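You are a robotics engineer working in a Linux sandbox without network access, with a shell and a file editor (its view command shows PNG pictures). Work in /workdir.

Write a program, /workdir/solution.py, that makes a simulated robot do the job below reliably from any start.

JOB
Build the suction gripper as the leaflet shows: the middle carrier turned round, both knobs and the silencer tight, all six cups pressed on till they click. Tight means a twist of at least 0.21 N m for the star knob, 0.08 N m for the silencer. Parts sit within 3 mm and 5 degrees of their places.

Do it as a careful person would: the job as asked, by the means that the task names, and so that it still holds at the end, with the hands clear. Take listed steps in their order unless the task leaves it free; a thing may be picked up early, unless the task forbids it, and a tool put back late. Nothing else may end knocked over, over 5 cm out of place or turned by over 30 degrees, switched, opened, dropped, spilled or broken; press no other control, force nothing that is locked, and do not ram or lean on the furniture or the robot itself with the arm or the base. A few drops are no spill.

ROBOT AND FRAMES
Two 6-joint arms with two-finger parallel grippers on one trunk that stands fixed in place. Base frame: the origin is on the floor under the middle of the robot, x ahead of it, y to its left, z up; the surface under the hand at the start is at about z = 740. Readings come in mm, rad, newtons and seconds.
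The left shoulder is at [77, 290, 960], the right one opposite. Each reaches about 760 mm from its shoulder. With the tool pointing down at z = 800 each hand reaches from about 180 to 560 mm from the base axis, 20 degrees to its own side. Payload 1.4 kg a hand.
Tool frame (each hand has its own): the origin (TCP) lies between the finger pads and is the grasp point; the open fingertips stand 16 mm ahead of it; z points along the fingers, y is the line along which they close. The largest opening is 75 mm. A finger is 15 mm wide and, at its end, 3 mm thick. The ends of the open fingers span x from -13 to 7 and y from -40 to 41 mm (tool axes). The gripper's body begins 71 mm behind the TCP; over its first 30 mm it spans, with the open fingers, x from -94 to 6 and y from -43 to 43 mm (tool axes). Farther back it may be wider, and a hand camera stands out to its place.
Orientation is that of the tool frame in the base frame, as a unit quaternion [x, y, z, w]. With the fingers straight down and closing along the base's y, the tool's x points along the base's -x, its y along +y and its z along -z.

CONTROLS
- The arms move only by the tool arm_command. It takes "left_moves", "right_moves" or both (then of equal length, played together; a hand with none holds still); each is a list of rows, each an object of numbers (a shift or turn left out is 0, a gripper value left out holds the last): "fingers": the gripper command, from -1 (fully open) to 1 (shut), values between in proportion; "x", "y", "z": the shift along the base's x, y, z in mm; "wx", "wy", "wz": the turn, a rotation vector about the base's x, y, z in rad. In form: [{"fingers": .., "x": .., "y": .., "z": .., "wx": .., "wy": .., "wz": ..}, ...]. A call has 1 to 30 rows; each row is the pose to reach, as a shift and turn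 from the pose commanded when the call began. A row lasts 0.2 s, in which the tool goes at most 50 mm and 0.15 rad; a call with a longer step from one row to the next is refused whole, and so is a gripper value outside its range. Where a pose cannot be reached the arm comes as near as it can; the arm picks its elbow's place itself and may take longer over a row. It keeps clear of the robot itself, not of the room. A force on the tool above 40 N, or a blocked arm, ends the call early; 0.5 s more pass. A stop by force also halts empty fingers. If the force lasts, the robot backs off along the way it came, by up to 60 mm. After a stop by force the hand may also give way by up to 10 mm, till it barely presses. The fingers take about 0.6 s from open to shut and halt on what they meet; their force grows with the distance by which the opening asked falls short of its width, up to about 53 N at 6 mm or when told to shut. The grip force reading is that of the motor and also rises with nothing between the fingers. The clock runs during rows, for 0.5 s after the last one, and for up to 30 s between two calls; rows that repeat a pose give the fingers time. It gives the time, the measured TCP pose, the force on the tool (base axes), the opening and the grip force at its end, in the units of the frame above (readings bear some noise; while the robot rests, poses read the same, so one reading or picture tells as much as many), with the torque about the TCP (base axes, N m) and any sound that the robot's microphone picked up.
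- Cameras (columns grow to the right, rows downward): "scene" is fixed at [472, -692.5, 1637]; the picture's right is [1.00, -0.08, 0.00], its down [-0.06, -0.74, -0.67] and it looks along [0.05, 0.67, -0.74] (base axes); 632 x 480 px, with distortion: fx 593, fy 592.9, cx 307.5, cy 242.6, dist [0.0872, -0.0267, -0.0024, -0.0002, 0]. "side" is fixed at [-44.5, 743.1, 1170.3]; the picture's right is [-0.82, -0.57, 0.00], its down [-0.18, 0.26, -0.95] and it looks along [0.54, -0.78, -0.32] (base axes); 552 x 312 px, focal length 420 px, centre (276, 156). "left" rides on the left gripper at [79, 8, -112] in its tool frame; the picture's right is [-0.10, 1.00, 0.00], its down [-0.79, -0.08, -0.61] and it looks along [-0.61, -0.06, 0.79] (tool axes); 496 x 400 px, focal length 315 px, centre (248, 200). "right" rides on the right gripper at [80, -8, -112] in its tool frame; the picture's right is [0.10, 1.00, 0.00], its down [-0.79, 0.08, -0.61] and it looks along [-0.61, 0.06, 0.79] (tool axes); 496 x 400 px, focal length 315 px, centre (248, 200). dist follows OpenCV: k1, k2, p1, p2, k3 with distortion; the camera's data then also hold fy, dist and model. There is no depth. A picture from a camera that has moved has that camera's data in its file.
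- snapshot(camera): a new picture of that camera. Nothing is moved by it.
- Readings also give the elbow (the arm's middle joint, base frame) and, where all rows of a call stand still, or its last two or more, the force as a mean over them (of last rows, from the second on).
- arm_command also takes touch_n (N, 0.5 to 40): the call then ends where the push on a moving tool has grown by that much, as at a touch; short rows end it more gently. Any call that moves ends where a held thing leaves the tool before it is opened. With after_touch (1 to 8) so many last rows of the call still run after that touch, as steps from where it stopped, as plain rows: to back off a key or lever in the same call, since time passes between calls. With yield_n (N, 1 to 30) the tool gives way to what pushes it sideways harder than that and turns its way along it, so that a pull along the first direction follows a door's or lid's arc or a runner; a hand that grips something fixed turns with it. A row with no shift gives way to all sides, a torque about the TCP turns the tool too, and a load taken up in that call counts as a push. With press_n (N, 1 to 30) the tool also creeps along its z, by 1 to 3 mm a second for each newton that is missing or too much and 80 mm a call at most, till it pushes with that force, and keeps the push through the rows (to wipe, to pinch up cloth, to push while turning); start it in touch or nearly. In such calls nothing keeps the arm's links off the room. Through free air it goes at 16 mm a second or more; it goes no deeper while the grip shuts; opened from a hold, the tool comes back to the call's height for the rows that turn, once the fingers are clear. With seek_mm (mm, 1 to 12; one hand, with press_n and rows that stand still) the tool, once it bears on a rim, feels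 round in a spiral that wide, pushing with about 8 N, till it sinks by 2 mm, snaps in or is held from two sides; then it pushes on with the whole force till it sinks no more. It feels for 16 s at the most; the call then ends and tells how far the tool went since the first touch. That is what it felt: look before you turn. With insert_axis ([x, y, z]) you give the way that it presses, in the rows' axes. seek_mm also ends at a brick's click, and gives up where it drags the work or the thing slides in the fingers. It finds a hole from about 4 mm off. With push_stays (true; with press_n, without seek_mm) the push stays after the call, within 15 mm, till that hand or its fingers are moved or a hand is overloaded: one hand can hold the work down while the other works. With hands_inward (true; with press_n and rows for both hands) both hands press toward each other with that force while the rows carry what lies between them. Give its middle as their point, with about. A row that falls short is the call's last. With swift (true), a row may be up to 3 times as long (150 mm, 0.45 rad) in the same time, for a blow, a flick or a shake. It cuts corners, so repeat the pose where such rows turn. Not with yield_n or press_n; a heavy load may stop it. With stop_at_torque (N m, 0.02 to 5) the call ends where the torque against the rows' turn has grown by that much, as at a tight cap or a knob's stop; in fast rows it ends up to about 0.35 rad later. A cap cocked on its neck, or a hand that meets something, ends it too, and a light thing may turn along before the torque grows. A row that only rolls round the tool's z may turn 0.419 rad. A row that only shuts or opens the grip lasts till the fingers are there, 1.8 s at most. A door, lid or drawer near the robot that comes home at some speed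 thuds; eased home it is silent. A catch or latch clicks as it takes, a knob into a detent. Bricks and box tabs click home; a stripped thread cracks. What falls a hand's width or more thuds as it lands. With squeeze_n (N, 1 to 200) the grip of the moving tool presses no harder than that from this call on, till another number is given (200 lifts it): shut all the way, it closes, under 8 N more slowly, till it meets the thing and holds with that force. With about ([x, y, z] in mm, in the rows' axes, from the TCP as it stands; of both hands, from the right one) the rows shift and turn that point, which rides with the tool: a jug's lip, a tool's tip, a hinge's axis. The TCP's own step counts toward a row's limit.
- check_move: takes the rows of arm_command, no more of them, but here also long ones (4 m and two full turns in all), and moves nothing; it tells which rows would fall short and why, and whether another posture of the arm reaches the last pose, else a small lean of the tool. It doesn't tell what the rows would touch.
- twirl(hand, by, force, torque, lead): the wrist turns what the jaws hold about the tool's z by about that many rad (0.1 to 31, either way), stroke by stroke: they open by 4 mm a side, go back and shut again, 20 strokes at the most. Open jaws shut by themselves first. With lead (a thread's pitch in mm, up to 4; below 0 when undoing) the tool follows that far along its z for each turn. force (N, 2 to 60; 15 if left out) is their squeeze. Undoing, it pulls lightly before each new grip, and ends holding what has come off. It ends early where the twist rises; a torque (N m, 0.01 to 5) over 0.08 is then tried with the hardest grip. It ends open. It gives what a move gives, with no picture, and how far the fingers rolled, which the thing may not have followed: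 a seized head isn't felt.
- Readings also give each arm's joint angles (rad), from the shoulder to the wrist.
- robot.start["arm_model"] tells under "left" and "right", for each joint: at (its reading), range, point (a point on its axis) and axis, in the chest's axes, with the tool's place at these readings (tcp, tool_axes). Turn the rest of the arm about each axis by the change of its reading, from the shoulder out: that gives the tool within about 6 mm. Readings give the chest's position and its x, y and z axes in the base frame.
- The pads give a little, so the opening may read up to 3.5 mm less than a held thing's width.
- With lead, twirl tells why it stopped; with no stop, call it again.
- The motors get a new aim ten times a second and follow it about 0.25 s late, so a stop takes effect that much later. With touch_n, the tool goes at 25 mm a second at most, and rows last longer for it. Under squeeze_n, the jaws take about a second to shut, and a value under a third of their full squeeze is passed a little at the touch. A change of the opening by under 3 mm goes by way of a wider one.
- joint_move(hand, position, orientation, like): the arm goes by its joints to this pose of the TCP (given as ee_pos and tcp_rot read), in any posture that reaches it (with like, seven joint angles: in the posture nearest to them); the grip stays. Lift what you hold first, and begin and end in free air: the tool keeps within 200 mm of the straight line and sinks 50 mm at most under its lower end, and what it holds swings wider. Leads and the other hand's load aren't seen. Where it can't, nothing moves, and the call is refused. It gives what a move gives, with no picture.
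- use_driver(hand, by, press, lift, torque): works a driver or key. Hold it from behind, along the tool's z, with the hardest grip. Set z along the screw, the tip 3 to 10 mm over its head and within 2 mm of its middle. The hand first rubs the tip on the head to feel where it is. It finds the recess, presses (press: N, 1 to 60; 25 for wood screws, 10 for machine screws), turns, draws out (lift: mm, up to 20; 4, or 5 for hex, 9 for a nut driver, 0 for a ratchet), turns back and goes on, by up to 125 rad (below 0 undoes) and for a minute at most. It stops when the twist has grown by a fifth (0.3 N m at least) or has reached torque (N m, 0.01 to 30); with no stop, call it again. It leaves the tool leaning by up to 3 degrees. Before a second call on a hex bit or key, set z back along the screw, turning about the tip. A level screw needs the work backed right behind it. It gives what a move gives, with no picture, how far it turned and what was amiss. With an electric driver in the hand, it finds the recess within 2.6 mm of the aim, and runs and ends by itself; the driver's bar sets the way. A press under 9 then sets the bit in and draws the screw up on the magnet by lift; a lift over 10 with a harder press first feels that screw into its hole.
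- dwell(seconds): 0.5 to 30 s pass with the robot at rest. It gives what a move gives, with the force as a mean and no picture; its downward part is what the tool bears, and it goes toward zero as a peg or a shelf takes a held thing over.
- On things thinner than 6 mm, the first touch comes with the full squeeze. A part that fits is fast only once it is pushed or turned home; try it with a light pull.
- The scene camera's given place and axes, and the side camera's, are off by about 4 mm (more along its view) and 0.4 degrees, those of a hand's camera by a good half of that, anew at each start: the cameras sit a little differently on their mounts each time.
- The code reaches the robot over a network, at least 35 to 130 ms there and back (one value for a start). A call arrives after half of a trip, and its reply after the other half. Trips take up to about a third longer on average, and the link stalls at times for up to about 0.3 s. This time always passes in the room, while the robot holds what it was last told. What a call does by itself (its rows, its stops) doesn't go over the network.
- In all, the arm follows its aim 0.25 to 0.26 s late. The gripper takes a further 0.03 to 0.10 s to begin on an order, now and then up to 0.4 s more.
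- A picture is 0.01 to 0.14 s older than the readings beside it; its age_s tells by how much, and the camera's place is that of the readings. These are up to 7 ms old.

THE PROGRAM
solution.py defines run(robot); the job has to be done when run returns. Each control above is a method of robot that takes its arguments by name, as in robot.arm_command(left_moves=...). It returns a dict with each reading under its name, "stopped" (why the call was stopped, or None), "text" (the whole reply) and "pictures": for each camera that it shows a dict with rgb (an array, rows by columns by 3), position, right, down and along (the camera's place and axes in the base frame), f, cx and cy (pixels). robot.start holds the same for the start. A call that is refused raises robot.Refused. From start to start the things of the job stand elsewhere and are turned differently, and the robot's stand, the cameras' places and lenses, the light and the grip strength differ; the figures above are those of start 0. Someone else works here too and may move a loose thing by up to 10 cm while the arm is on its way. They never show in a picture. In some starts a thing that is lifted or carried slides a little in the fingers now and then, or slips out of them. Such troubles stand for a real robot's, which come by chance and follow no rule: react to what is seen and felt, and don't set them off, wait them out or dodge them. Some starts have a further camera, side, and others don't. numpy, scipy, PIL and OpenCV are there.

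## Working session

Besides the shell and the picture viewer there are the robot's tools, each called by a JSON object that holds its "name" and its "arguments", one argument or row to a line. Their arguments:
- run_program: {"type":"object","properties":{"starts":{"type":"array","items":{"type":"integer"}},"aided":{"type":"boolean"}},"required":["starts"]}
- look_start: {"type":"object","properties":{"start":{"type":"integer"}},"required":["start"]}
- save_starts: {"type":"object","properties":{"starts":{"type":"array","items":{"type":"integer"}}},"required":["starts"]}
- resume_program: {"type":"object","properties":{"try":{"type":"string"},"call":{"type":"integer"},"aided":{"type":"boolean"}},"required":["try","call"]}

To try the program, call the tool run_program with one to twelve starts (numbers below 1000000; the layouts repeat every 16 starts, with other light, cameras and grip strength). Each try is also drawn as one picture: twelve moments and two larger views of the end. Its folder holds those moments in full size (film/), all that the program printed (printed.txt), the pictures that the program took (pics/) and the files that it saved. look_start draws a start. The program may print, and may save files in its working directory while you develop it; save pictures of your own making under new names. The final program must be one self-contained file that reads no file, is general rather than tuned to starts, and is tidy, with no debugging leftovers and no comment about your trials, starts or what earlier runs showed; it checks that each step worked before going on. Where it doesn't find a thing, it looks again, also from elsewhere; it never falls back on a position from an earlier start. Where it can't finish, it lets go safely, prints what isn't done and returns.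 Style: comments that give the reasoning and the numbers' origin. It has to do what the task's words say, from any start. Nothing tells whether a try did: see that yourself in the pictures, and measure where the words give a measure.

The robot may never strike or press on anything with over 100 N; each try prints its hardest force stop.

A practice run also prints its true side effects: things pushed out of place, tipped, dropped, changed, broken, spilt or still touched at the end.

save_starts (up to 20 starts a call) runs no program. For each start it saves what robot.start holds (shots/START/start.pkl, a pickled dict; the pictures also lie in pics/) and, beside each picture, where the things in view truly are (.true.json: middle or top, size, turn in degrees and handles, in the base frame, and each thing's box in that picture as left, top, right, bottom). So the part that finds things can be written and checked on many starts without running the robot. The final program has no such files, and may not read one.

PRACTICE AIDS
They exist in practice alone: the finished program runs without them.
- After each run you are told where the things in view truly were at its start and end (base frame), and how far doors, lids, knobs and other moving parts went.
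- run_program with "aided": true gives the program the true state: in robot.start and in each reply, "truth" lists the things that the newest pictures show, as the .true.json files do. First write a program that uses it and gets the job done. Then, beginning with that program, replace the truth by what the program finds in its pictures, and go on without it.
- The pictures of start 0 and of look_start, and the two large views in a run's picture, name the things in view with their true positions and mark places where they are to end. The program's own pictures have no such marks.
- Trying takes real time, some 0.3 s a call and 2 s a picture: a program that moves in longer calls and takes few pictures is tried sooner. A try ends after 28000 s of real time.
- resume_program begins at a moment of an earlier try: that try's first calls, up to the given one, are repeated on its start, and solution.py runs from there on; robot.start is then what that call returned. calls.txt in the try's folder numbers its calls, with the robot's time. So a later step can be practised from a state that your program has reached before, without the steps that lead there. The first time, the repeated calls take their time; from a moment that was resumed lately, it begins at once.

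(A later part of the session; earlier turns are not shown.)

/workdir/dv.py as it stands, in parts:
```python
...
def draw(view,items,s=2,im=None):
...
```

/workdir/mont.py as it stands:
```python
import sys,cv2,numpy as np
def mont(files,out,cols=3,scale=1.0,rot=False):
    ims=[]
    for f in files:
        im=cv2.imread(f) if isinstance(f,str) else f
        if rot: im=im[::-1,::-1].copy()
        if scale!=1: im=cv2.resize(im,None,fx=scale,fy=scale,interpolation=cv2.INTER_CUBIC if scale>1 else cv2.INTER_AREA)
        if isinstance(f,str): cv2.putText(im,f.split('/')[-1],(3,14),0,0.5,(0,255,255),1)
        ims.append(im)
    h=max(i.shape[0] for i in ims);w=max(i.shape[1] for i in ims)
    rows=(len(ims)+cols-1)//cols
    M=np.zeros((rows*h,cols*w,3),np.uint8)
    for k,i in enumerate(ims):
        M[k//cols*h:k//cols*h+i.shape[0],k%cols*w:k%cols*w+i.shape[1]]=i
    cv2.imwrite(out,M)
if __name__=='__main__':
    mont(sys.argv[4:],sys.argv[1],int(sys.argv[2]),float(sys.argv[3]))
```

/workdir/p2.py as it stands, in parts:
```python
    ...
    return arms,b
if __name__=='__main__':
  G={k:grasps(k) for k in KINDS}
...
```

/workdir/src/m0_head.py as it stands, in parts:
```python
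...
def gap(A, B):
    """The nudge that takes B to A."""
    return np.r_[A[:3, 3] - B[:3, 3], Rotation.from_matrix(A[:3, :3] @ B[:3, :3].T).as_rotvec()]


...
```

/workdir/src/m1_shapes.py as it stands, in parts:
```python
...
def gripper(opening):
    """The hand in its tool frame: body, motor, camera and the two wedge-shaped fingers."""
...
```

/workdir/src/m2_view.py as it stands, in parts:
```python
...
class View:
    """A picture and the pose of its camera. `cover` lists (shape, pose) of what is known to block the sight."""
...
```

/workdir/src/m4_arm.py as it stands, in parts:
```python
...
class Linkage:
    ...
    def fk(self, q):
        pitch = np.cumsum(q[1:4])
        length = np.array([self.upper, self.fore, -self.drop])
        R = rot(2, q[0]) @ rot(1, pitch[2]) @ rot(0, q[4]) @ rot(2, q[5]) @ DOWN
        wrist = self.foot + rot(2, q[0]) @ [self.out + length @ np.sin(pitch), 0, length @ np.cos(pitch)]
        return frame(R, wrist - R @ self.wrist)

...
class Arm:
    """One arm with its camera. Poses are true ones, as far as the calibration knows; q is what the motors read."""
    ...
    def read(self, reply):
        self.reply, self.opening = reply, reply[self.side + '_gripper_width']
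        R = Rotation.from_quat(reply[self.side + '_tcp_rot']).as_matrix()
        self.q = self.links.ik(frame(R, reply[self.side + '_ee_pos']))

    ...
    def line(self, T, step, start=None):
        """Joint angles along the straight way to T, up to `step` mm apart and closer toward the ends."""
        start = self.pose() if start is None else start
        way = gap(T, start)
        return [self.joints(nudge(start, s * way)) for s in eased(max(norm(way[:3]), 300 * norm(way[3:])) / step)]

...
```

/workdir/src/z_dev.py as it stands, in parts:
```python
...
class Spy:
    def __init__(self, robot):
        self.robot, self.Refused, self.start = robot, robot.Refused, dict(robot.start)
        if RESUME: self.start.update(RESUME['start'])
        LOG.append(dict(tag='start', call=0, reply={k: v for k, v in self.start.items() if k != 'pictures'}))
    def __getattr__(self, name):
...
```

View /workdir/runs/007_start0/film.png

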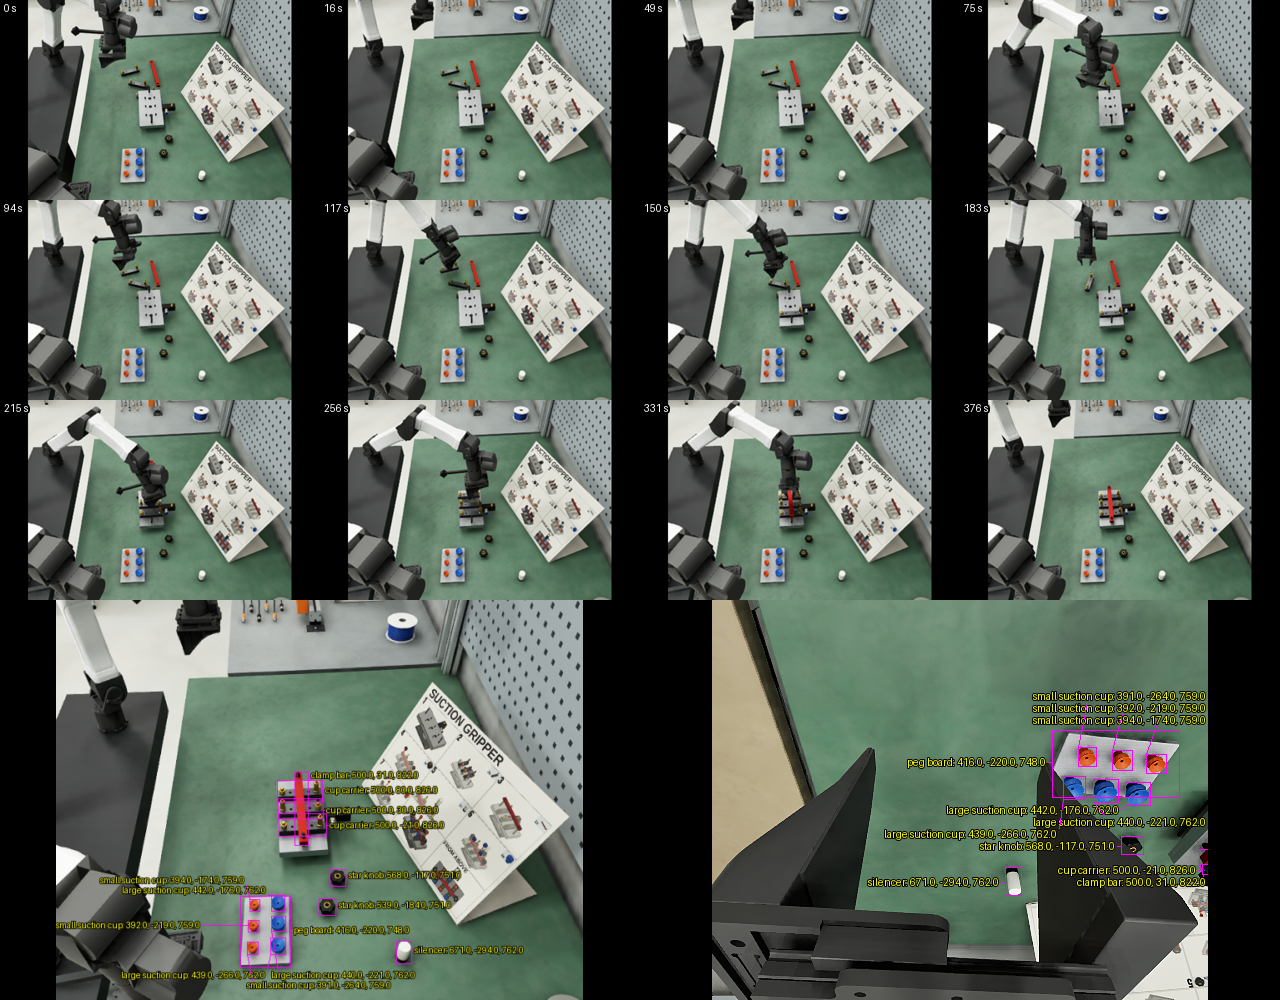

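```bash
cd /workdir; cat > show.py <<'E'
"""show.py run call call ... : overlays of the fits noted for those picture calls"""
from dv import *
def load(run):
    L=pickle.load(open(f'/workdir/runs/{run}/log.pkl','rb'));return L
def picture(L,call):
    e=[e for e in L if e['tag']=='call' and e['call']==call][0];c,p=list(e['reply']['pictures'].items())[0]
    p=dict(p);p['rgb']=cv2.imdecode(p['rgb'],1);return p
def view_of(L,call):
    notes=[e for e in L if e.get('pic') and e['pic'][0]==call];p=picture(L,call)
    if not notes: return View(p),[]
    n=notes[0];cover=[(globals()[s] if isinstance(s,str) else gripper(s)[0],T) for s,T in n['cover']]
    return View(p,n['pose'],cover),[(globals()[i[0]],i[1]) for n in notes for i in n['items'] if i[0] in globals()]
if __name__=='__main__':
    raw='-r' in sys.argv;a=[x for x in sys.argv[1:] if x!='-r']
    L=load(a[0]);ims=[];s=2 if len(a)<4 else 1.3
    for c in map(int,a[1:]):
        v,items=view_of(L,c)
        im=draw(v,[] if raw else [(sh,T,[o for o in items if o[1] is not T]) for sh,T in items],s)
        if v.size[0]==496: im=im[::-1,::-1].copy() if False else im
        cv2.putText(im,str(c),(3,16),0,.6,(0,255,255),2);ims.append(im)
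    mont(ims,'v/a.png',2 if len(ims) in(2,4) else min(3,len(ims)))
E
python3 show.py 007_start0 143 145 151 160 192 50
```

```text
(no output)
```

View /workdir/v/a.png

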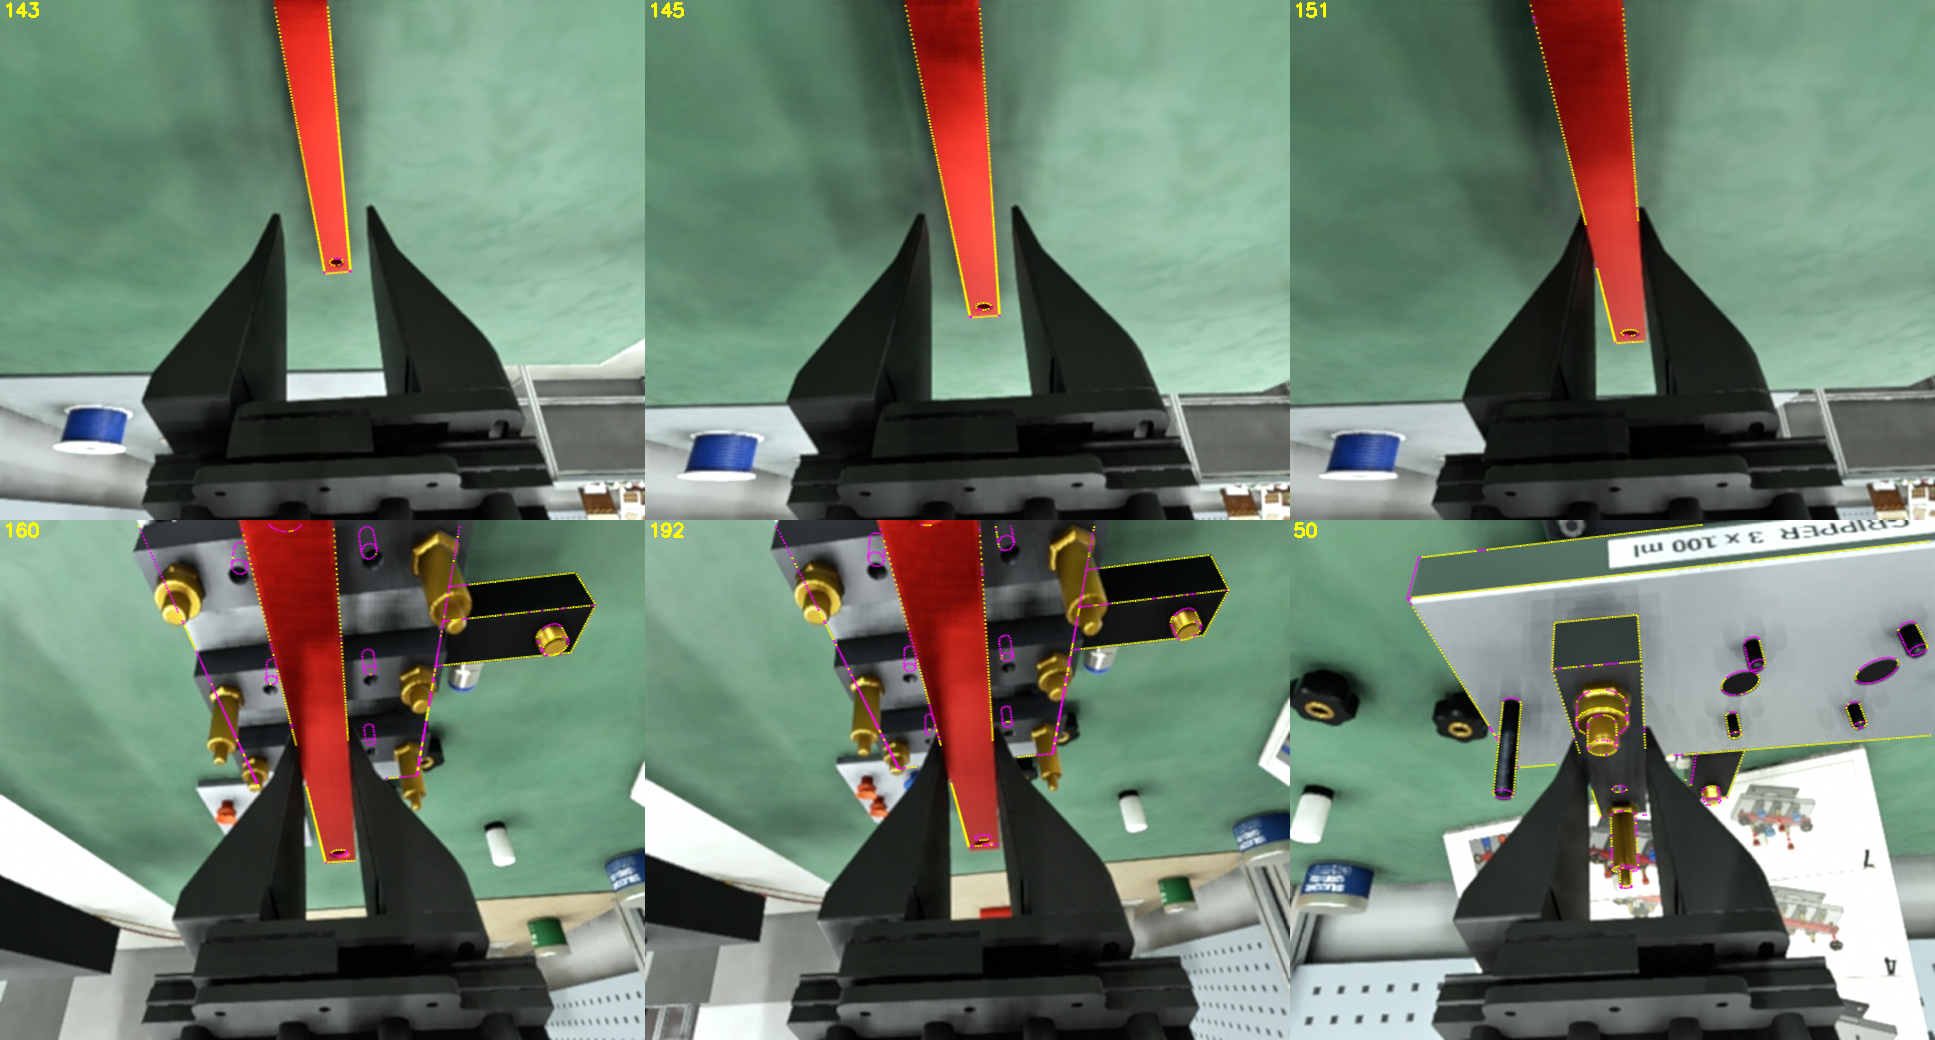

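```bash
cd /workdir; cat > c1.py <<'E'
from show import *
L=load(sys.argv[1]);a,b=map(int,sys.argv[2:4])
class R: pass
r=R();r.start=L[0]['reply'];A={s:Arm(r,s) for s in('left','right')}
prev={}
np.set_printoptions(precision=0,suppress=True,linewidth=220,formatter={'float':lambda x:'%5.1f'%x})
for e in L:
    if e['tag']=='play':
        last=prev.get(e['side']);prev[e['side']]=e;cur=(last,e)
    if e['tag']=='follow' and a<=e['call']<=b:
        p,c=cur;K=A[e['side']].links
        print(e['call'],'n%2d'%e['n'],'want',np.clip((e['at']-p['q'])*1e3,-99,99),'miss',(e['q']-e['at'])*1e3,'lag',(c['aim']-c['q'])*1e3,'bias',c['bias']*1e3,gap(K.fk(e['q']),K.fk(e['path'][-1]))[:3])
E
python3 c1.py 007_start0 31 105
```

```text
31 n 7 want [ 99.0 -50.2  99.0 -99.0  99.0  99.0] miss [ -1.0  -4.6 -10.6  -3.2   2.7  -3.3] lag [  3.5 -18.7  17.1 -13.6   6.6  11.5] bias [ -1.1  -5.2  -4.5  -5.8   1.3   1.2] [  5.4   0.6   4.7]
33 n 7 want [ 25.8  99.0   5.5 -99.0  -8.1 -21.4] miss [ -2.1   3.9  -8.8   9.3   1.8   3.6] lag [  5.1  11.2  -1.4 -24.5  -9.9  -7.7] bias [ -0.6  -2.9   0.8  -4.2  -0.0   2.9] [  1.0  -0.4   0.1]
35 n 3 want [  8.6  96.2 -13.4 -85.5  -3.6  -6.5] miss [  3.2  -0.8  -0.5   1.4  -0.0  -2.3] lag [  0.8  13.9  -5.4 -21.3  -8.9  -3.6] bias [  0.5  -4.9   5.2  -8.8  -1.0   1.1] [ -0.1   1.3   0.2]
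36 n 1 want [ -3.2   0.0   0.0  -1.4   0.0   0.0] miss [ -2.1   4.4  -3.9   1.3   2.8   4.6] lag [ -2.5   9.1  -1.4 -21.9 -11.7  -8.2] bias [ -1.1  -4.5   5.4  -9.6  -0.9   2.2] [  1.0  -0.2  -0.3]
37 n 1 want [  2.1  -3.6   4.4  -1.3  -4.2  -4.9] miss [  4.4 -11.2   7.3  -6.6  -3.5  -3.7] lag [ -1.0 -13.5  11.1 -14.6  -6.8  -3.3] bias [ -0.1  -6.7   7.4 -10.2  -2.3  -0.0] [  0.3   1.1   2.5]
38 n 1 want [ -4.4  11.2  -7.3   6.6   3.5   3.7] miss [ -2.7   1.3   1.3   6.5   6.4   6.9] lag [ -3.1  15.7  -8.6  -2.4   1.0   1.9] bias [ -2.3  -1.1   3.7  -6.9  -0.6   1.8] [ -2.2  -0.4  -1.3]
39 n 1 want [  2.7   0.0  -1.3  -6.5  -6.4  -6.9] miss [  1.7   1.6   0.9  -8.1  -1.6  -5.7] lag [  0.8  14.0  -8.8 -13.1 -10.1  -2.9] bias [ -0.9  -1.7   3.1 -10.1  -3.8  -1.6] [  0.8   0.6  -0.5]
41 n 6 want [  0.0 -92.3 -22.5  99.0   0.0   0.0] miss [ -2.7   7.9   1.0   3.7   0.1   0.5] lag [  0.3 -28.4  -9.4   1.2  -0.9  -2.8] bias [ -1.8  -2.5   2.6  -6.1  -3.0   1.2] [ -2.5  -1.2  -3.2]
43 n23 want [-99.0  99.0 -99.0  99.0  99.0  99.0] miss [ -0.3   0.5  14.0   0.7  -2.8   3.1] lag [ -3.7  11.0  -0.8 -19.7   7.8   4.9] bias [ -0.4  -6.5   2.1  -7.9  -3.0   1.0] [ -3.5   1.9  -4.9]
45 n 4 want [  4.2  15.3  24.7 -68.2  -5.3  -3.3] miss [ -0.3  10.0  -4.9   4.3  -6.1  -2.5] lag [  3.5   1.3  11.0 -23.7  -3.5  -5.1] bias [ -0.3  -6.7  -4.9  -8.3  -1.6  -0.6] [ -1.2  -0.2  -4.1]
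46 n 1 want [  0.0 -10.0   4.9  -4.3   4.8   0.0] miss [  0.7   3.1   3.6  -6.1   1.5  -1.3] lag [  2.6 -32.8   5.0 -15.3   7.9  -3.8] bias [ -0.2 -11.7  -2.4 -10.5   1.4   0.7] [  0.3   0.5  -2.3]
47 n 1 want [  0.0  -3.1  -3.6   6.1  -1.5   0.0] miss [  1.2  -2.8  -3.6  10.7  -4.3   0.7] lag [  1.4 -28.5 -11.7  -7.1  -3.1  -4.5] bias [ -0.5 -13.3  -4.2  -7.4   0.7   1.3] [ -0.8   1.0   1.7]
48 n 1 want [ -1.7   2.8   3.6 -10.7   4.3   0.0] miss [ -4.5   1.8   9.2 -12.2  -0.2   0.4] lag [ -0.1   4.3  -0.7 -11.6  11.0  -4.8] bias [ -1.2 -11.9  -2.4 -12.8   2.8   1.0] [ -1.6  -1.9  -3.0]
49 n 1 want [  4.5  -1.8  -9.2  12.2   0.0   0.0] miss [  2.6  -3.0  -4.2  10.8   1.4  -0.6] lag [  2.0 -27.8 -13.8  -6.4   9.5  -4.2] bias [  1.1 -12.8  -7.1  -6.7   2.9   0.8] [  0.2   2.0   2.1]
51 n 1 want [  2.0  -2.3  11.4 -17.6  -7.2   0.0] miss [  0.8   3.4 -11.8   3.7   0.9  -0.9] lag [  2.5 -32.7  17.9 -26.8  -6.7  -3.3] bias [ -0.2 -11.3  -4.9 -12.0   2.2   1.1] [  2.0  -0.8   1.8]
52 n 1 want [ -0.8  -3.4  11.8  -3.7   0.0   0.0] miss [ -2.2   4.2  -4.6   4.5  -3.0   0.7] lag [ -1.9 -35.2  16.6 -29.4  -3.3  -4.0] bias [ -0.6 -13.0   1.0 -13.9   1.7   1.6] [ -1.1  -1.1  -1.1]
53 n 1 want [  2.2  -4.2   4.6  -4.5   2.1   0.0] miss [  0.8  -0.2   8.0  -6.9   4.2  -0.9] lag [  3.2 -32.9   6.3 -20.2   7.0  -3.2] bias [  0.5 -15.1   3.3 -16.1   3.2   1.2] [  0.2   1.4  -1.9]
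54 n 1 want [ -0.8   0.0  -8.0   6.9  -4.2   0.0] miss [ -0.2  -4.4   3.3   1.2  -7.0   1.6] lag [ -3.2 -28.5 -15.0  -2.9   0.1  -4.8] bias [  0.1 -15.0  -0.7 -12.7   1.1   1.6] [ -1.3  -0.6   1.2]
55 n 1 want [  0.0   4.6  -3.3  -1.2   7.0   0.0] miss [ -1.3  -1.3   0.7 -11.7  -2.4  -1.4] lag [ -1.9   6.5 -14.1 -12.5  15.1  -3.4] bias [  0.2 -12.8  -2.4 -13.3   4.6   0.8] [  1.3  -2.6   1.4]
56 n12 want [  1.2  23.4  38.3 -50.8   1.7   0.0] miss [  2.0 -12.5  13.7 -13.5   3.8   1.4] lag [  2.3  18.3  -5.4  -5.0  10.0  -4.9] bias [  0.8 -12.2  -2.7  -7.4   5.8   1.5] [  1.5   0.6   4.1]
58 n 1 want [  0.0   0.0   0.0   0.0   0.0   0.0] miss [ -2.0  -1.8   0.1   0.5   2.1   1.3] lag [  4.3   7.6  -5.5  -5.5   7.9  -6.2] bias [  0.8 -12.2  -2.7  -7.4   5.8   1.5] [ -0.4  -0.7   0.9]
60 n 8 want [-25.4 -99.0  35.6  83.6   8.7  24.5] miss [  1.0  -2.3 -11.0  -0.6   5.1   3.7] lag [ -3.7 -27.9  19.3   4.2   8.7   4.8] bias [  0.8 -12.2  -2.7  -7.4   5.8   1.5] [  3.3  -1.4   5.0]
61 n16 want [ 99.0 -99.0  99.0 -99.0 -99.0 -99.0] miss [  0.1   3.3   0.3  -9.0   6.6   3.5] lag [  3.8   3.7  13.4  -9.1 -11.3 -10.9] bias [  0.3 -11.0   2.8  -7.1   3.3  -0.3] [  1.7   0.7  -0.7]
63 n 6 want [ -6.0  99.0 -16.6 -99.0  -6.2   3.6] miss [  0.1  -4.6  -2.7   1.1   2.9   3.1] lag [ -3.3   9.9  -5.7 -14.7 -11.0   1.8] bias [  0.3 -12.7   2.6  -2.6  -0.0  -2.1] [  1.7   0.2   2.3]
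65 n 3 want [-14.1  79.9 -15.0 -61.1   6.1   6.0] miss [  0.8  -6.8   0.5   1.6  -4.0  -1.7] lag [ -4.1  14.4  -7.5 -15.8  10.5   5.0] bias [  0.2 -10.4   4.0  -3.2  -1.5  -3.7] [  0.7  -0.3   2.3]
66 n 1 want [ -0.8   6.8   0.0  -1.6   4.0   4.1] miss [ -1.1  -4.5  -0.3  -4.7   1.2  -1.2] lag [ -2.6  15.5  -7.0 -10.3   7.4   5.4] bias [ -0.2  -7.0   3.7  -4.0   0.5  -2.8] [  1.8  -0.5   1.9]
67 n 1 want [  1.1   4.5   0.0   4.7   0.0   0.0] miss [  1.0   1.9  -4.9   8.6   1.3  -2.2] lag [  2.9  11.4  -2.1   0.7   6.1   7.0] bias [  0.4  -4.8   3.8  -1.7  -0.1  -2.2] [ -0.2   1.0  -0.2]
68 n 1 want [ -1.0  -1.9   4.7  -8.6  -2.5   3.4] miss [ -2.5  -4.2   5.4 -12.2  -2.1   1.1] lag [ -1.1 -19.5  11.9  -4.8  -6.6   4.8] bias [ -0.1  -5.7   6.3  -6.0  -0.7  -1.1] [  1.1  -1.6   1.1]
69 n 1 want [  2.5   4.2  -5.4  12.2   2.1   0.0] miss [  0.5   1.0   1.5  -1.2   4.4   3.8] lag [  4.1  13.4  -8.9  12.3   3.9   1.0] bias [  1.1  -3.6   3.6   0.1   0.3  -1.7] [ -0.4   0.8  -0.7]
71 n 6 want [  0.0 -70.2 -20.9  91.1   0.0   0.0] miss [  1.6   3.4   4.9   8.1  -0.0   0.5] lag [  1.9 -25.5 -13.0   3.6   6.1   2.7] bias [  0.9  -4.1   2.9   0.7  -1.9  -3.6] [ -4.3   1.4  -3.0]
73 n25 want [-50.3  -8.4  -5.5  99.0  99.0  99.0] miss [  3.0   4.2  15.9 -12.5  -7.6  -2.4] lag [ -6.4   8.0  -4.5  -1.8  13.7   5.7] bias [  0.1  -5.8   0.4  -3.3  -1.9  -3.8] [ -4.3   0.7  -4.5]
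75 n 7 want [ -8.0  74.7   8.7 -91.7  13.4   3.6] miss [  0.6 -20.2   6.9  20.3   3.3  -0.6] lag [ -5.5  30.3  -3.4 -28.4   6.7   5.0] bias [ -1.4  -7.9  -7.5   2.9   1.9  -2.6] [ -3.6   1.4   4.9]
76 n 1 want [  0.0   0.0   0.0   0.0   0.0   0.0] miss [ -0.7  -1.3  -2.4   3.9   0.1   0.7] lag [ -4.2  11.4  -1.0 -12.0   6.6   3.7] bias [ -1.4  -7.9  -7.5   2.9   1.9  -2.6] [  0.3  -0.3   0.8]
78 n 8 want [-49.2 -99.0 -56.8  99.0  -1.5  52.5] miss [  4.0  -5.9  -9.5  -1.5  -7.6 -10.7] lag [ -8.9 -20.0  -9.0  15.4   1.5  15.2] bias [ -1.4  -7.9  -7.5   2.9   1.9  -2.6] [  4.4  -1.1   4.0]
80 n37 want [ 29.0  63.5  75.6 -99.0 -81.6 -99.0] miss [ -3.1   4.1   1.8  -4.9  11.4   7.1] lag [  3.2   8.9   6.5  -2.5 -13.7 -11.3] bias [ -3.4  -4.9  -2.7   3.7   5.7   2.8] [ -0.3   0.9  -1.9]
82 n 7 want [-54.3  85.3  79.2 -99.0  -9.9  53.3] miss [ -2.4  -2.3   5.3  -0.3   1.0   3.5] lag [ -2.9  13.3   2.0  -4.6  -9.1   2.8] bias [ -1.8  -7.0  -3.6   6.1  -0.0  -0.7] [ -2.0  -0.4  -0.4]
84 n 3 want [-26.3  53.6  21.0 -84.3  -1.8  25.6] miss [ -1.8  -1.6   0.9   1.3   2.1   4.2] lag [ -2.3  13.8   3.8  -6.0 -10.6   0.3] bias [ -0.6  -5.9  -6.3   6.3  -0.5  -2.5] [ -0.6  -0.2   0.3]
86 n 6 want [  0.0 -68.9 -22.4  91.4   0.0   0.0] miss [  2.4  -4.5   0.1   0.8  -1.5  -1.7] lag [ -3.9 -18.6 -17.8  15.8  -8.0   2.3] bias [  0.3  -5.0  -6.8   5.6  -1.6  -4.6] [  0.7   0.5   1.5]
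89 n29 want [  2.0  -0.7  -9.1 -15.8  -0.0   0.2] miss [ -1.6   2.3   5.8  19.1  -1.1  -0.2] lag [ -2.8  12.8  -1.6 -24.9   8.4   3.5] bias [ -0.9  -2.8  -6.8   5.2  -0.8  -3.8] [ -5.9   2.7  -4.0]
91 n 5 want [  2.0  19.7  22.0 -74.2  -4.2   0.0] miss [  1.7   7.4   0.9   0.4  -2.3   1.6] lag [  1.7   6.6   0.4 -15.7  -6.0   1.7] bias [ -0.1  -4.0  -9.7  -4.3  -0.2  -3.6] [ -0.7   1.2  -4.0]
92 n 1 want [ -1.7  -7.4  -0.9   0.0   1.5   0.0] miss [  0.6   3.2 -16.7   0.8   0.3  -1.1] lag [ -5.0 -28.8  -4.4 -16.4   8.6   2.8] bias [ -0.9  -7.7 -10.2  -4.5   0.9  -4.5] [  3.7  -2.0   3.5]
93 n 1 want [ -0.6  -3.2  16.7  -1.2   0.0   0.0] miss [ -2.2   4.4 -11.5   2.0   0.5  -0.7] lag [ -2.5 -31.7  20.7 -17.9   8.1   3.6] bias [ -1.2  -9.3  -1.8  -4.9   0.7  -3.9] [  1.4  -2.1   1.2]
94 n 1 want [  2.2  -4.4  11.5  -2.0   0.0   0.0] miss [  1.7   4.3  -4.1   4.8   0.3   3.0] lag [  1.7 -33.8  19.1 -21.8   7.8   0.4] bias [ -0.1 -11.5   4.0  -5.9   0.5  -3.5] [  0.2   1.1  -1.2]
95 n 1 want [ -1.7  -4.3   4.1  -4.8   0.0   0.0] miss [ -2.5   2.6  -0.7   1.8   1.9  -0.4] lag [ -1.9 -34.3  17.7 -21.2   5.9   0.8] bias [ -1.0 -13.6   6.0  -8.4   0.4  -5.1] [ -0.9  -0.4  -1.2]
97 n 1 want [  2.1  -4.0   4.0  -7.9   0.0   0.0] miss [  2.5  -5.3  14.9  -7.5  -2.2  -0.6] lag [  1.3 -27.6   2.5 -12.7   8.2   1.4] bias [  0.3 -14.9   6.4  -9.3  -0.6  -4.9] [ -1.1   1.9  -1.5]
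98 n 1 want [ -2.5   5.3 -14.9   7.5   1.9   0.0] miss [ -1.4  -4.8   0.3   2.8  -2.9   1.7] lag [ -3.1  10.5 -12.4   2.7  11.4  -0.3] bias [ -1.0 -12.3  -1.1  -5.5   0.5  -4.6] [ -0.8  -1.0   2.1]
99 n 1 want [  1.4   4.8   0.0  -2.8   2.9  -3.7] miss [  2.7   5.1 -12.5  -1.0   1.3  -1.8] lag [  0.5   3.0   0.2 -16.9   8.7 -10.6] bias [ -0.3  -9.9  -1.3  -6.9   2.0  -5.4] [  3.6  -0.3   1.2]
100 n 1 want [ -2.7  -5.1  12.2   0.0   0.0   0.0] miss [ -3.3   2.6   7.5  -2.9   3.3  -3.7] lag [ -1.9 -33.1   8.5 -14.0   5.4  -7.0] bias [ -1.6 -12.4   5.0  -6.4   1.3  -4.5] [ -1.8   0.4  -3.4]
101 n 1 want [  3.3  -2.6  -7.5   3.9  -4.5   5.5] miss [  2.5   1.8  -4.4   9.7  -1.9  -3.7] lag [  1.0 -33.6  -5.3  -3.6  -6.4   8.0] bias [  0.0 -13.8   1.2  -5.0  -0.3  -2.7] [ -0.4   1.7  -0.2]
102 n11 want [ -2.4  21.3  42.8 -72.5   1.7   3.2] miss [ -0.3  -6.1  -1.6   3.2   1.7   1.7] lag [ -4.5   9.4  16.0 -24.0   7.0   4.4] bias [ -1.3 -14.7   3.5  -9.8   0.6  -0.8] [  0.7  -0.3   4.0]
104 n 1 want [  0.0   0.0   0.0   0.0   0.0   0.0] miss [  0.8  -2.8   4.3  -4.8  -0.8  -0.9] lag [ -5.3   6.2  10.1 -16.0   7.8   5.4] bias [ -1.3 -14.7   3.5  -9.8   0.6  -0.8] [  0.3   0.2   0.4]
```

```bash
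cd /workdir; cat > c2.py <<'E'
from show import *
np.set_printoptions(precision=1,suppress=True,linewidth=220)
class R: pass
for run in sys.argv[1:]:
  L=load(run);r=R();r.start=L[0]['reply'];A={s:Arm(r,s) for s in('left','right')}
  # joint readings against the pose readings
  a=A['left'];D=[]
  for e in L:
    if e['tag']=='call' and e['name']=='arm_command':
        a.read(e['reply']);j=np.array(e['reply']['left_joint angles'])[[0,1,3,4,5,6]];D.append((a.q,j))
  Q,J=np.array(D).transpose(1,0,2);sg=np.sign([np.corrcoef(Q[:,i],J[:,i])[0,1] for i in range(6)]);d=Q-sg*J
  print(sg,np.median(d,0).round(4).tolist(),'sd',d.std(0)*1e3,[e['reply']['left_tcp_rot'] for e in L if e['tag']=='call' and e['name']=='arm_command'][30])
  P=np.array([gap(a.links.fk(q),a.links.fk(sg*j+np.median(d,0))) for q,j in zip(Q,J)]);print(' pose diff',P.std(0)*[1,1,1,1e3,1e3,1e3])
  prev={};rows=[]
  for e in L:
    if e['tag']=='play': last=prev.get(e['side']);prev[e['side']]=e;cur=(last,e)
    if e['tag']=='follow' and e['free'] and e['side']=='left' and cur[0]:
        p,c=cur;path=np.vstack([p['q'],e['path']]);rows.append((e['n'],e['at']-p['q'],c['q']-p['q'],c['aim']-c['q'],c['aim']-p['q'],path[-1]-path[max(-3,-len(path))]))
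  for j in range(6):
    o=[]
    for name,sel in (('short',lambda r:r[0]==1 and abs(r[1][j])>1e-4),('long',lambda r:r[0]>2 and abs(r[5][j])>.008)):
        for s in (1,-1):
            x=np.array([r[3][j] for r in rows if sel(r) and np.sign(r[5][j])==s])*1e3;o.append('%s%+d %5.1f+-%4.1f (%d)'%(name,s,x.mean(),x.std(),len(x)))
    x=np.array([r[2][j] for r in rows if r[0]==1 and abs(r[1][j])<1e-4])*1e3
    print(j+1,' | '.join(o),'still %.1f'%x.std())
E
python3 c2.py 007_start0 007_start2
```

```text
[-1.  1.  1.  1.  1.  1.] [0.0003, 0.0004, -0.2411, -2.9009, -1.5709, -0.0004] sd [0.8 1.2 1.8 1.6 1.  1.1] [-0.008, 0.963, -0.056, 0.262]
 pose diff [0.3 0.3 0.3 1.  1.3 1.2]
1 short+1   2.5+- 2.0 (33) | short-1  -3.2+- 2.8 (30) | long+1   3.6+- 1.6 (6) | long-1  -4.0+- 1.8 (11) still 1.1
2 short+1  11.0+-11.2 (28) | short-1 -30.6+- 6.1 (30) | long+1  11.4+- 4.6 (21) | long-1 -23.7+- 6.9 (16) still 3.2
3 short+1  10.0+- 8.9 (34) | short-1  -9.7+-12.2 (30) | long+1   8.0+- 8.7 (20) | long-1 -10.1+- 3.3 (9) still 4.5
4 short+1   2.6+- 6.9 (26) | short-1 -16.6+- 7.4 (42) | long+1   9.4+- 5.0 (13) | long-1 -13.5+- 7.3 (28) still 2.4
5 short+1   6.2+- 4.0 (18) | short-1 -10.4+- 4.8 (23) | long+1   6.4+- 1.6 (3) | long-1 -10.6+- 0.0 (1) still 1.9
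6 short+1   5.5+- 2.6 (15) | short-1  -5.9+- 2.9 (14) | long+1   7.3+- 4.4 (11) | long-1  -8.5+- 2.2 (4) still 1.9
[-1.  1.  1.  1.  1.  1.] [0.0006, -0.0016, -0.2378, -2.9023, -1.5708, -0.0003] sd [0.7 1.4 2.5 2.  1.  1. ] [-0.003, 0.972, -0.004, 0.236]
 pose diff [0.3 0.3 0.4 1.1 1.1 1.1]
1 short+1   1.9+- 1.9 (30) | short-1  -2.9+- 1.6 (34) | long+1   2.7+- 0.8 (4) | long-1  -4.7+- 2.0 (6) still 1.1
2 short+1  10.0+- 2.2 (19) | short-1 -26.3+- 3.8 (29) | long+1  12.4+- 2.8 (22) | long-1 -20.1+- 5.2 (12) still 2.3
3 short+1   0.5+- 7.1 (46) | short-1 -18.3+- 6.1 (31) | long+1   4.0+- 5.7 (20) | long-1 -14.9+- 6.4 (10) still 8.8
4 short+1   5.1+- 5.5 (33) | short-1 -11.1+- 5.7 (44) | long+1   6.1+- 5.2 (12) | long-1 -10.5+- 4.9 (27) still 8.3
5 short+1   7.3+- 2.8 (26) | short-1  -6.7+- 2.6 (24) | long+1   9.3+- 1.8 (3) | long-1 -10.5+- 3.3 (2) still 2.1
6 short+1   6.5+- 1.8 (13) | short-1  -6.0+- 2.4 (16) | long+1   7.2+- 1.8 (6) | long-1  -9.4+- 2.6 (5) still 2.2
```

```bash
cd /workdir; cat > c3.py <<'E'
from dv import *
np.set_printoptions(precision=0,suppress=True,linewidth=250)
L=pickle.load(open('runs/006_start0/log.pkl','rb'));L1=pickle.load(open('runs/006_start1/log.pkl','rb'))
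im=np.full((2*420,4*420,3),255,np.uint8)
for r,LL in enumerate((L,L1)):
  M=[e for e in LL if e['kind']=='move' and e['hand']=='left']
  for k,j in enumerate((3,4)):
    o=(k*420+210,r*420+210)
    for t in range(-30,31,10):
        cv2.line(im,(o[0]+t*6,o[1]-200),(o[0]+t*6,o[1]+200),(220,)*3);cv2.line(im,(o[0]-200,o[1]+t*6),(o[0]+200,o[1]+t*6),(220,)*3)
    for p,c in zip(M,M[1:]):
        if c['tag']=='wrist':
            cv2.circle(im,(int(o[0]+6e3*(c['aim']-p['q'])[j]),int(o[1]-6e3*(c['q']-p['q'])[j])),3,(0,0,255),-1)
  for k,(a,b) in enumerate(((0,1),)):
    pass
  w=[(c['q']-p['q'])*1e3 for p,c in zip(M,M[1:]) if c['tag']=='wrist'];print(np.std(w,0).round(1).tolist())
from show import load
for r,run in enumerate(('007_start0','007_start2')):
  P=[e for e in load(run) if e['tag']=='play' and e['side']=='left'];n={e['call']:e['n'] for e in load(run) if e['tag']=='follow'}
  for k,j in enumerate((3,4)):
    o=(k*420+1050,r*420+210)
    for t in range(-30,31,10):
        cv2.line(im,(o[0]+t*6,o[1]-200),(o[0]+t*6,o[1]+200),(220,)*3);cv2.line(im,(o[0]-200,o[1]+t*6),(o[0]+200,o[1]+t*6),(220,)*3)
    for p,c in zip(P,P[1:]):
        if n.get(c['call'])==1: cv2.circle(im,(int(o[0]+6e3*(c['aim']-p['q'])[j]),int(o[1]-6e3*(c['q']-p['q'])[j])),3,(255,0,0),-1)
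cv2.imwrite('v/a.png',im)
E
python3 c3.py
```

```text
[1.4, 1.2, 3.7, 5.2, 3.3, 1.3]
[1.3, 1.3, 2.7, 5.4, 3.4, 1.4]
```

View /workdir/v/a.png

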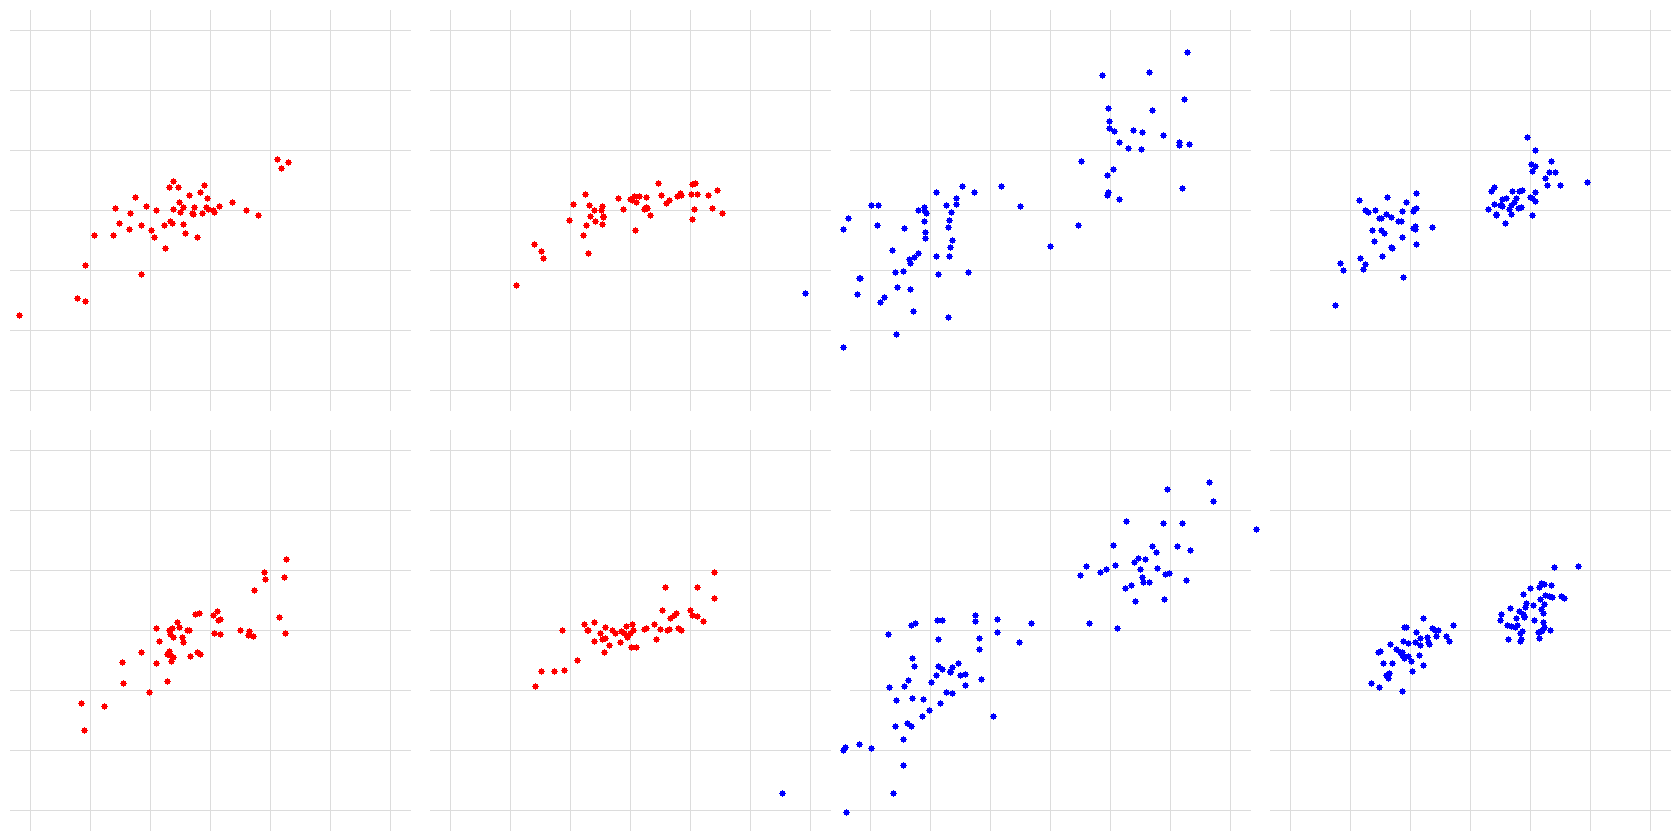

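```bash
cd /workdir; python3 - <<'E'
from show import *
L=load('007_start0');seen=set()
for e in L:
    for t in e.get('reply',{}).get('truth',[]) or []:
        k=(t['name'],tuple(t['size']))
        if k not in seen: seen.add(k);print(t)
E
python3 show.py 007_start0 -r 34 57 103 138 
```

```text
{'name': 'cup carrier', 'centre': [486.0, 157.0, 766.0], 'size': [100.0, 22.0, 51.0], 'yaw': 10.0, 'tilt': 0, 'foot_top_z': [740.0, 791.0]}
{'name': 'clamp bar', 'centre': [540.0, 316.0, 746.0], 'size': [206.0, 18.0, 12.0], 'yaw': -83.0, 'tilt': 0, 'foot_top_z': [740.0, 752.0]}
{'name': 'large suction cup', 'centre': [442.0, -176.0, 762.0], 'size': [27.0, 27.0, 24.0], 'yaw': -92.0, 'tilt': 0, 'foot_top_z': [750.0, 774.0]}
{'name': 'small suction cup', 'centre': [394.0, -174.0, 759.0], 'size': [19.0, 19.0, 19.0], 'yaw': -92.0, 'tilt': 0, 'foot_top_z': [750.0, 769.0]}
{'name': 'star knob', 'centre': [539.0, -184.0, 751.0], 'size': [29.0, 34.0, 22.0], 'yaw': -99.0, 'tilt': 0, 'foot_top_z': [740.0, 762.0]}
{'name': 'silencer', 'centre': [671.0, -294.0, 762.0], 'size': [23.0, 23.0, 45.0], 'yaw': -81.0, 'tilt': 0, 'foot_top_z': [740.0, 785.0]}
{'name': 'peg board', 'centre': [416.0, -220.0, 748.0], 'size': [144.0, 92.0, 16.0], 'yaw': -92.0, 'tilt': 0, 'foot_top_z': [740.0, 756.0]}
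{'name': 'gripper leaflet', 'centre': [817.0, -8.0, 873.0], 'size': [420.0, 193.0, 265.0], 'yaw': -72.0, 'tilt': 0, 'foot_top_z': [740.0, 1005.0]}
```

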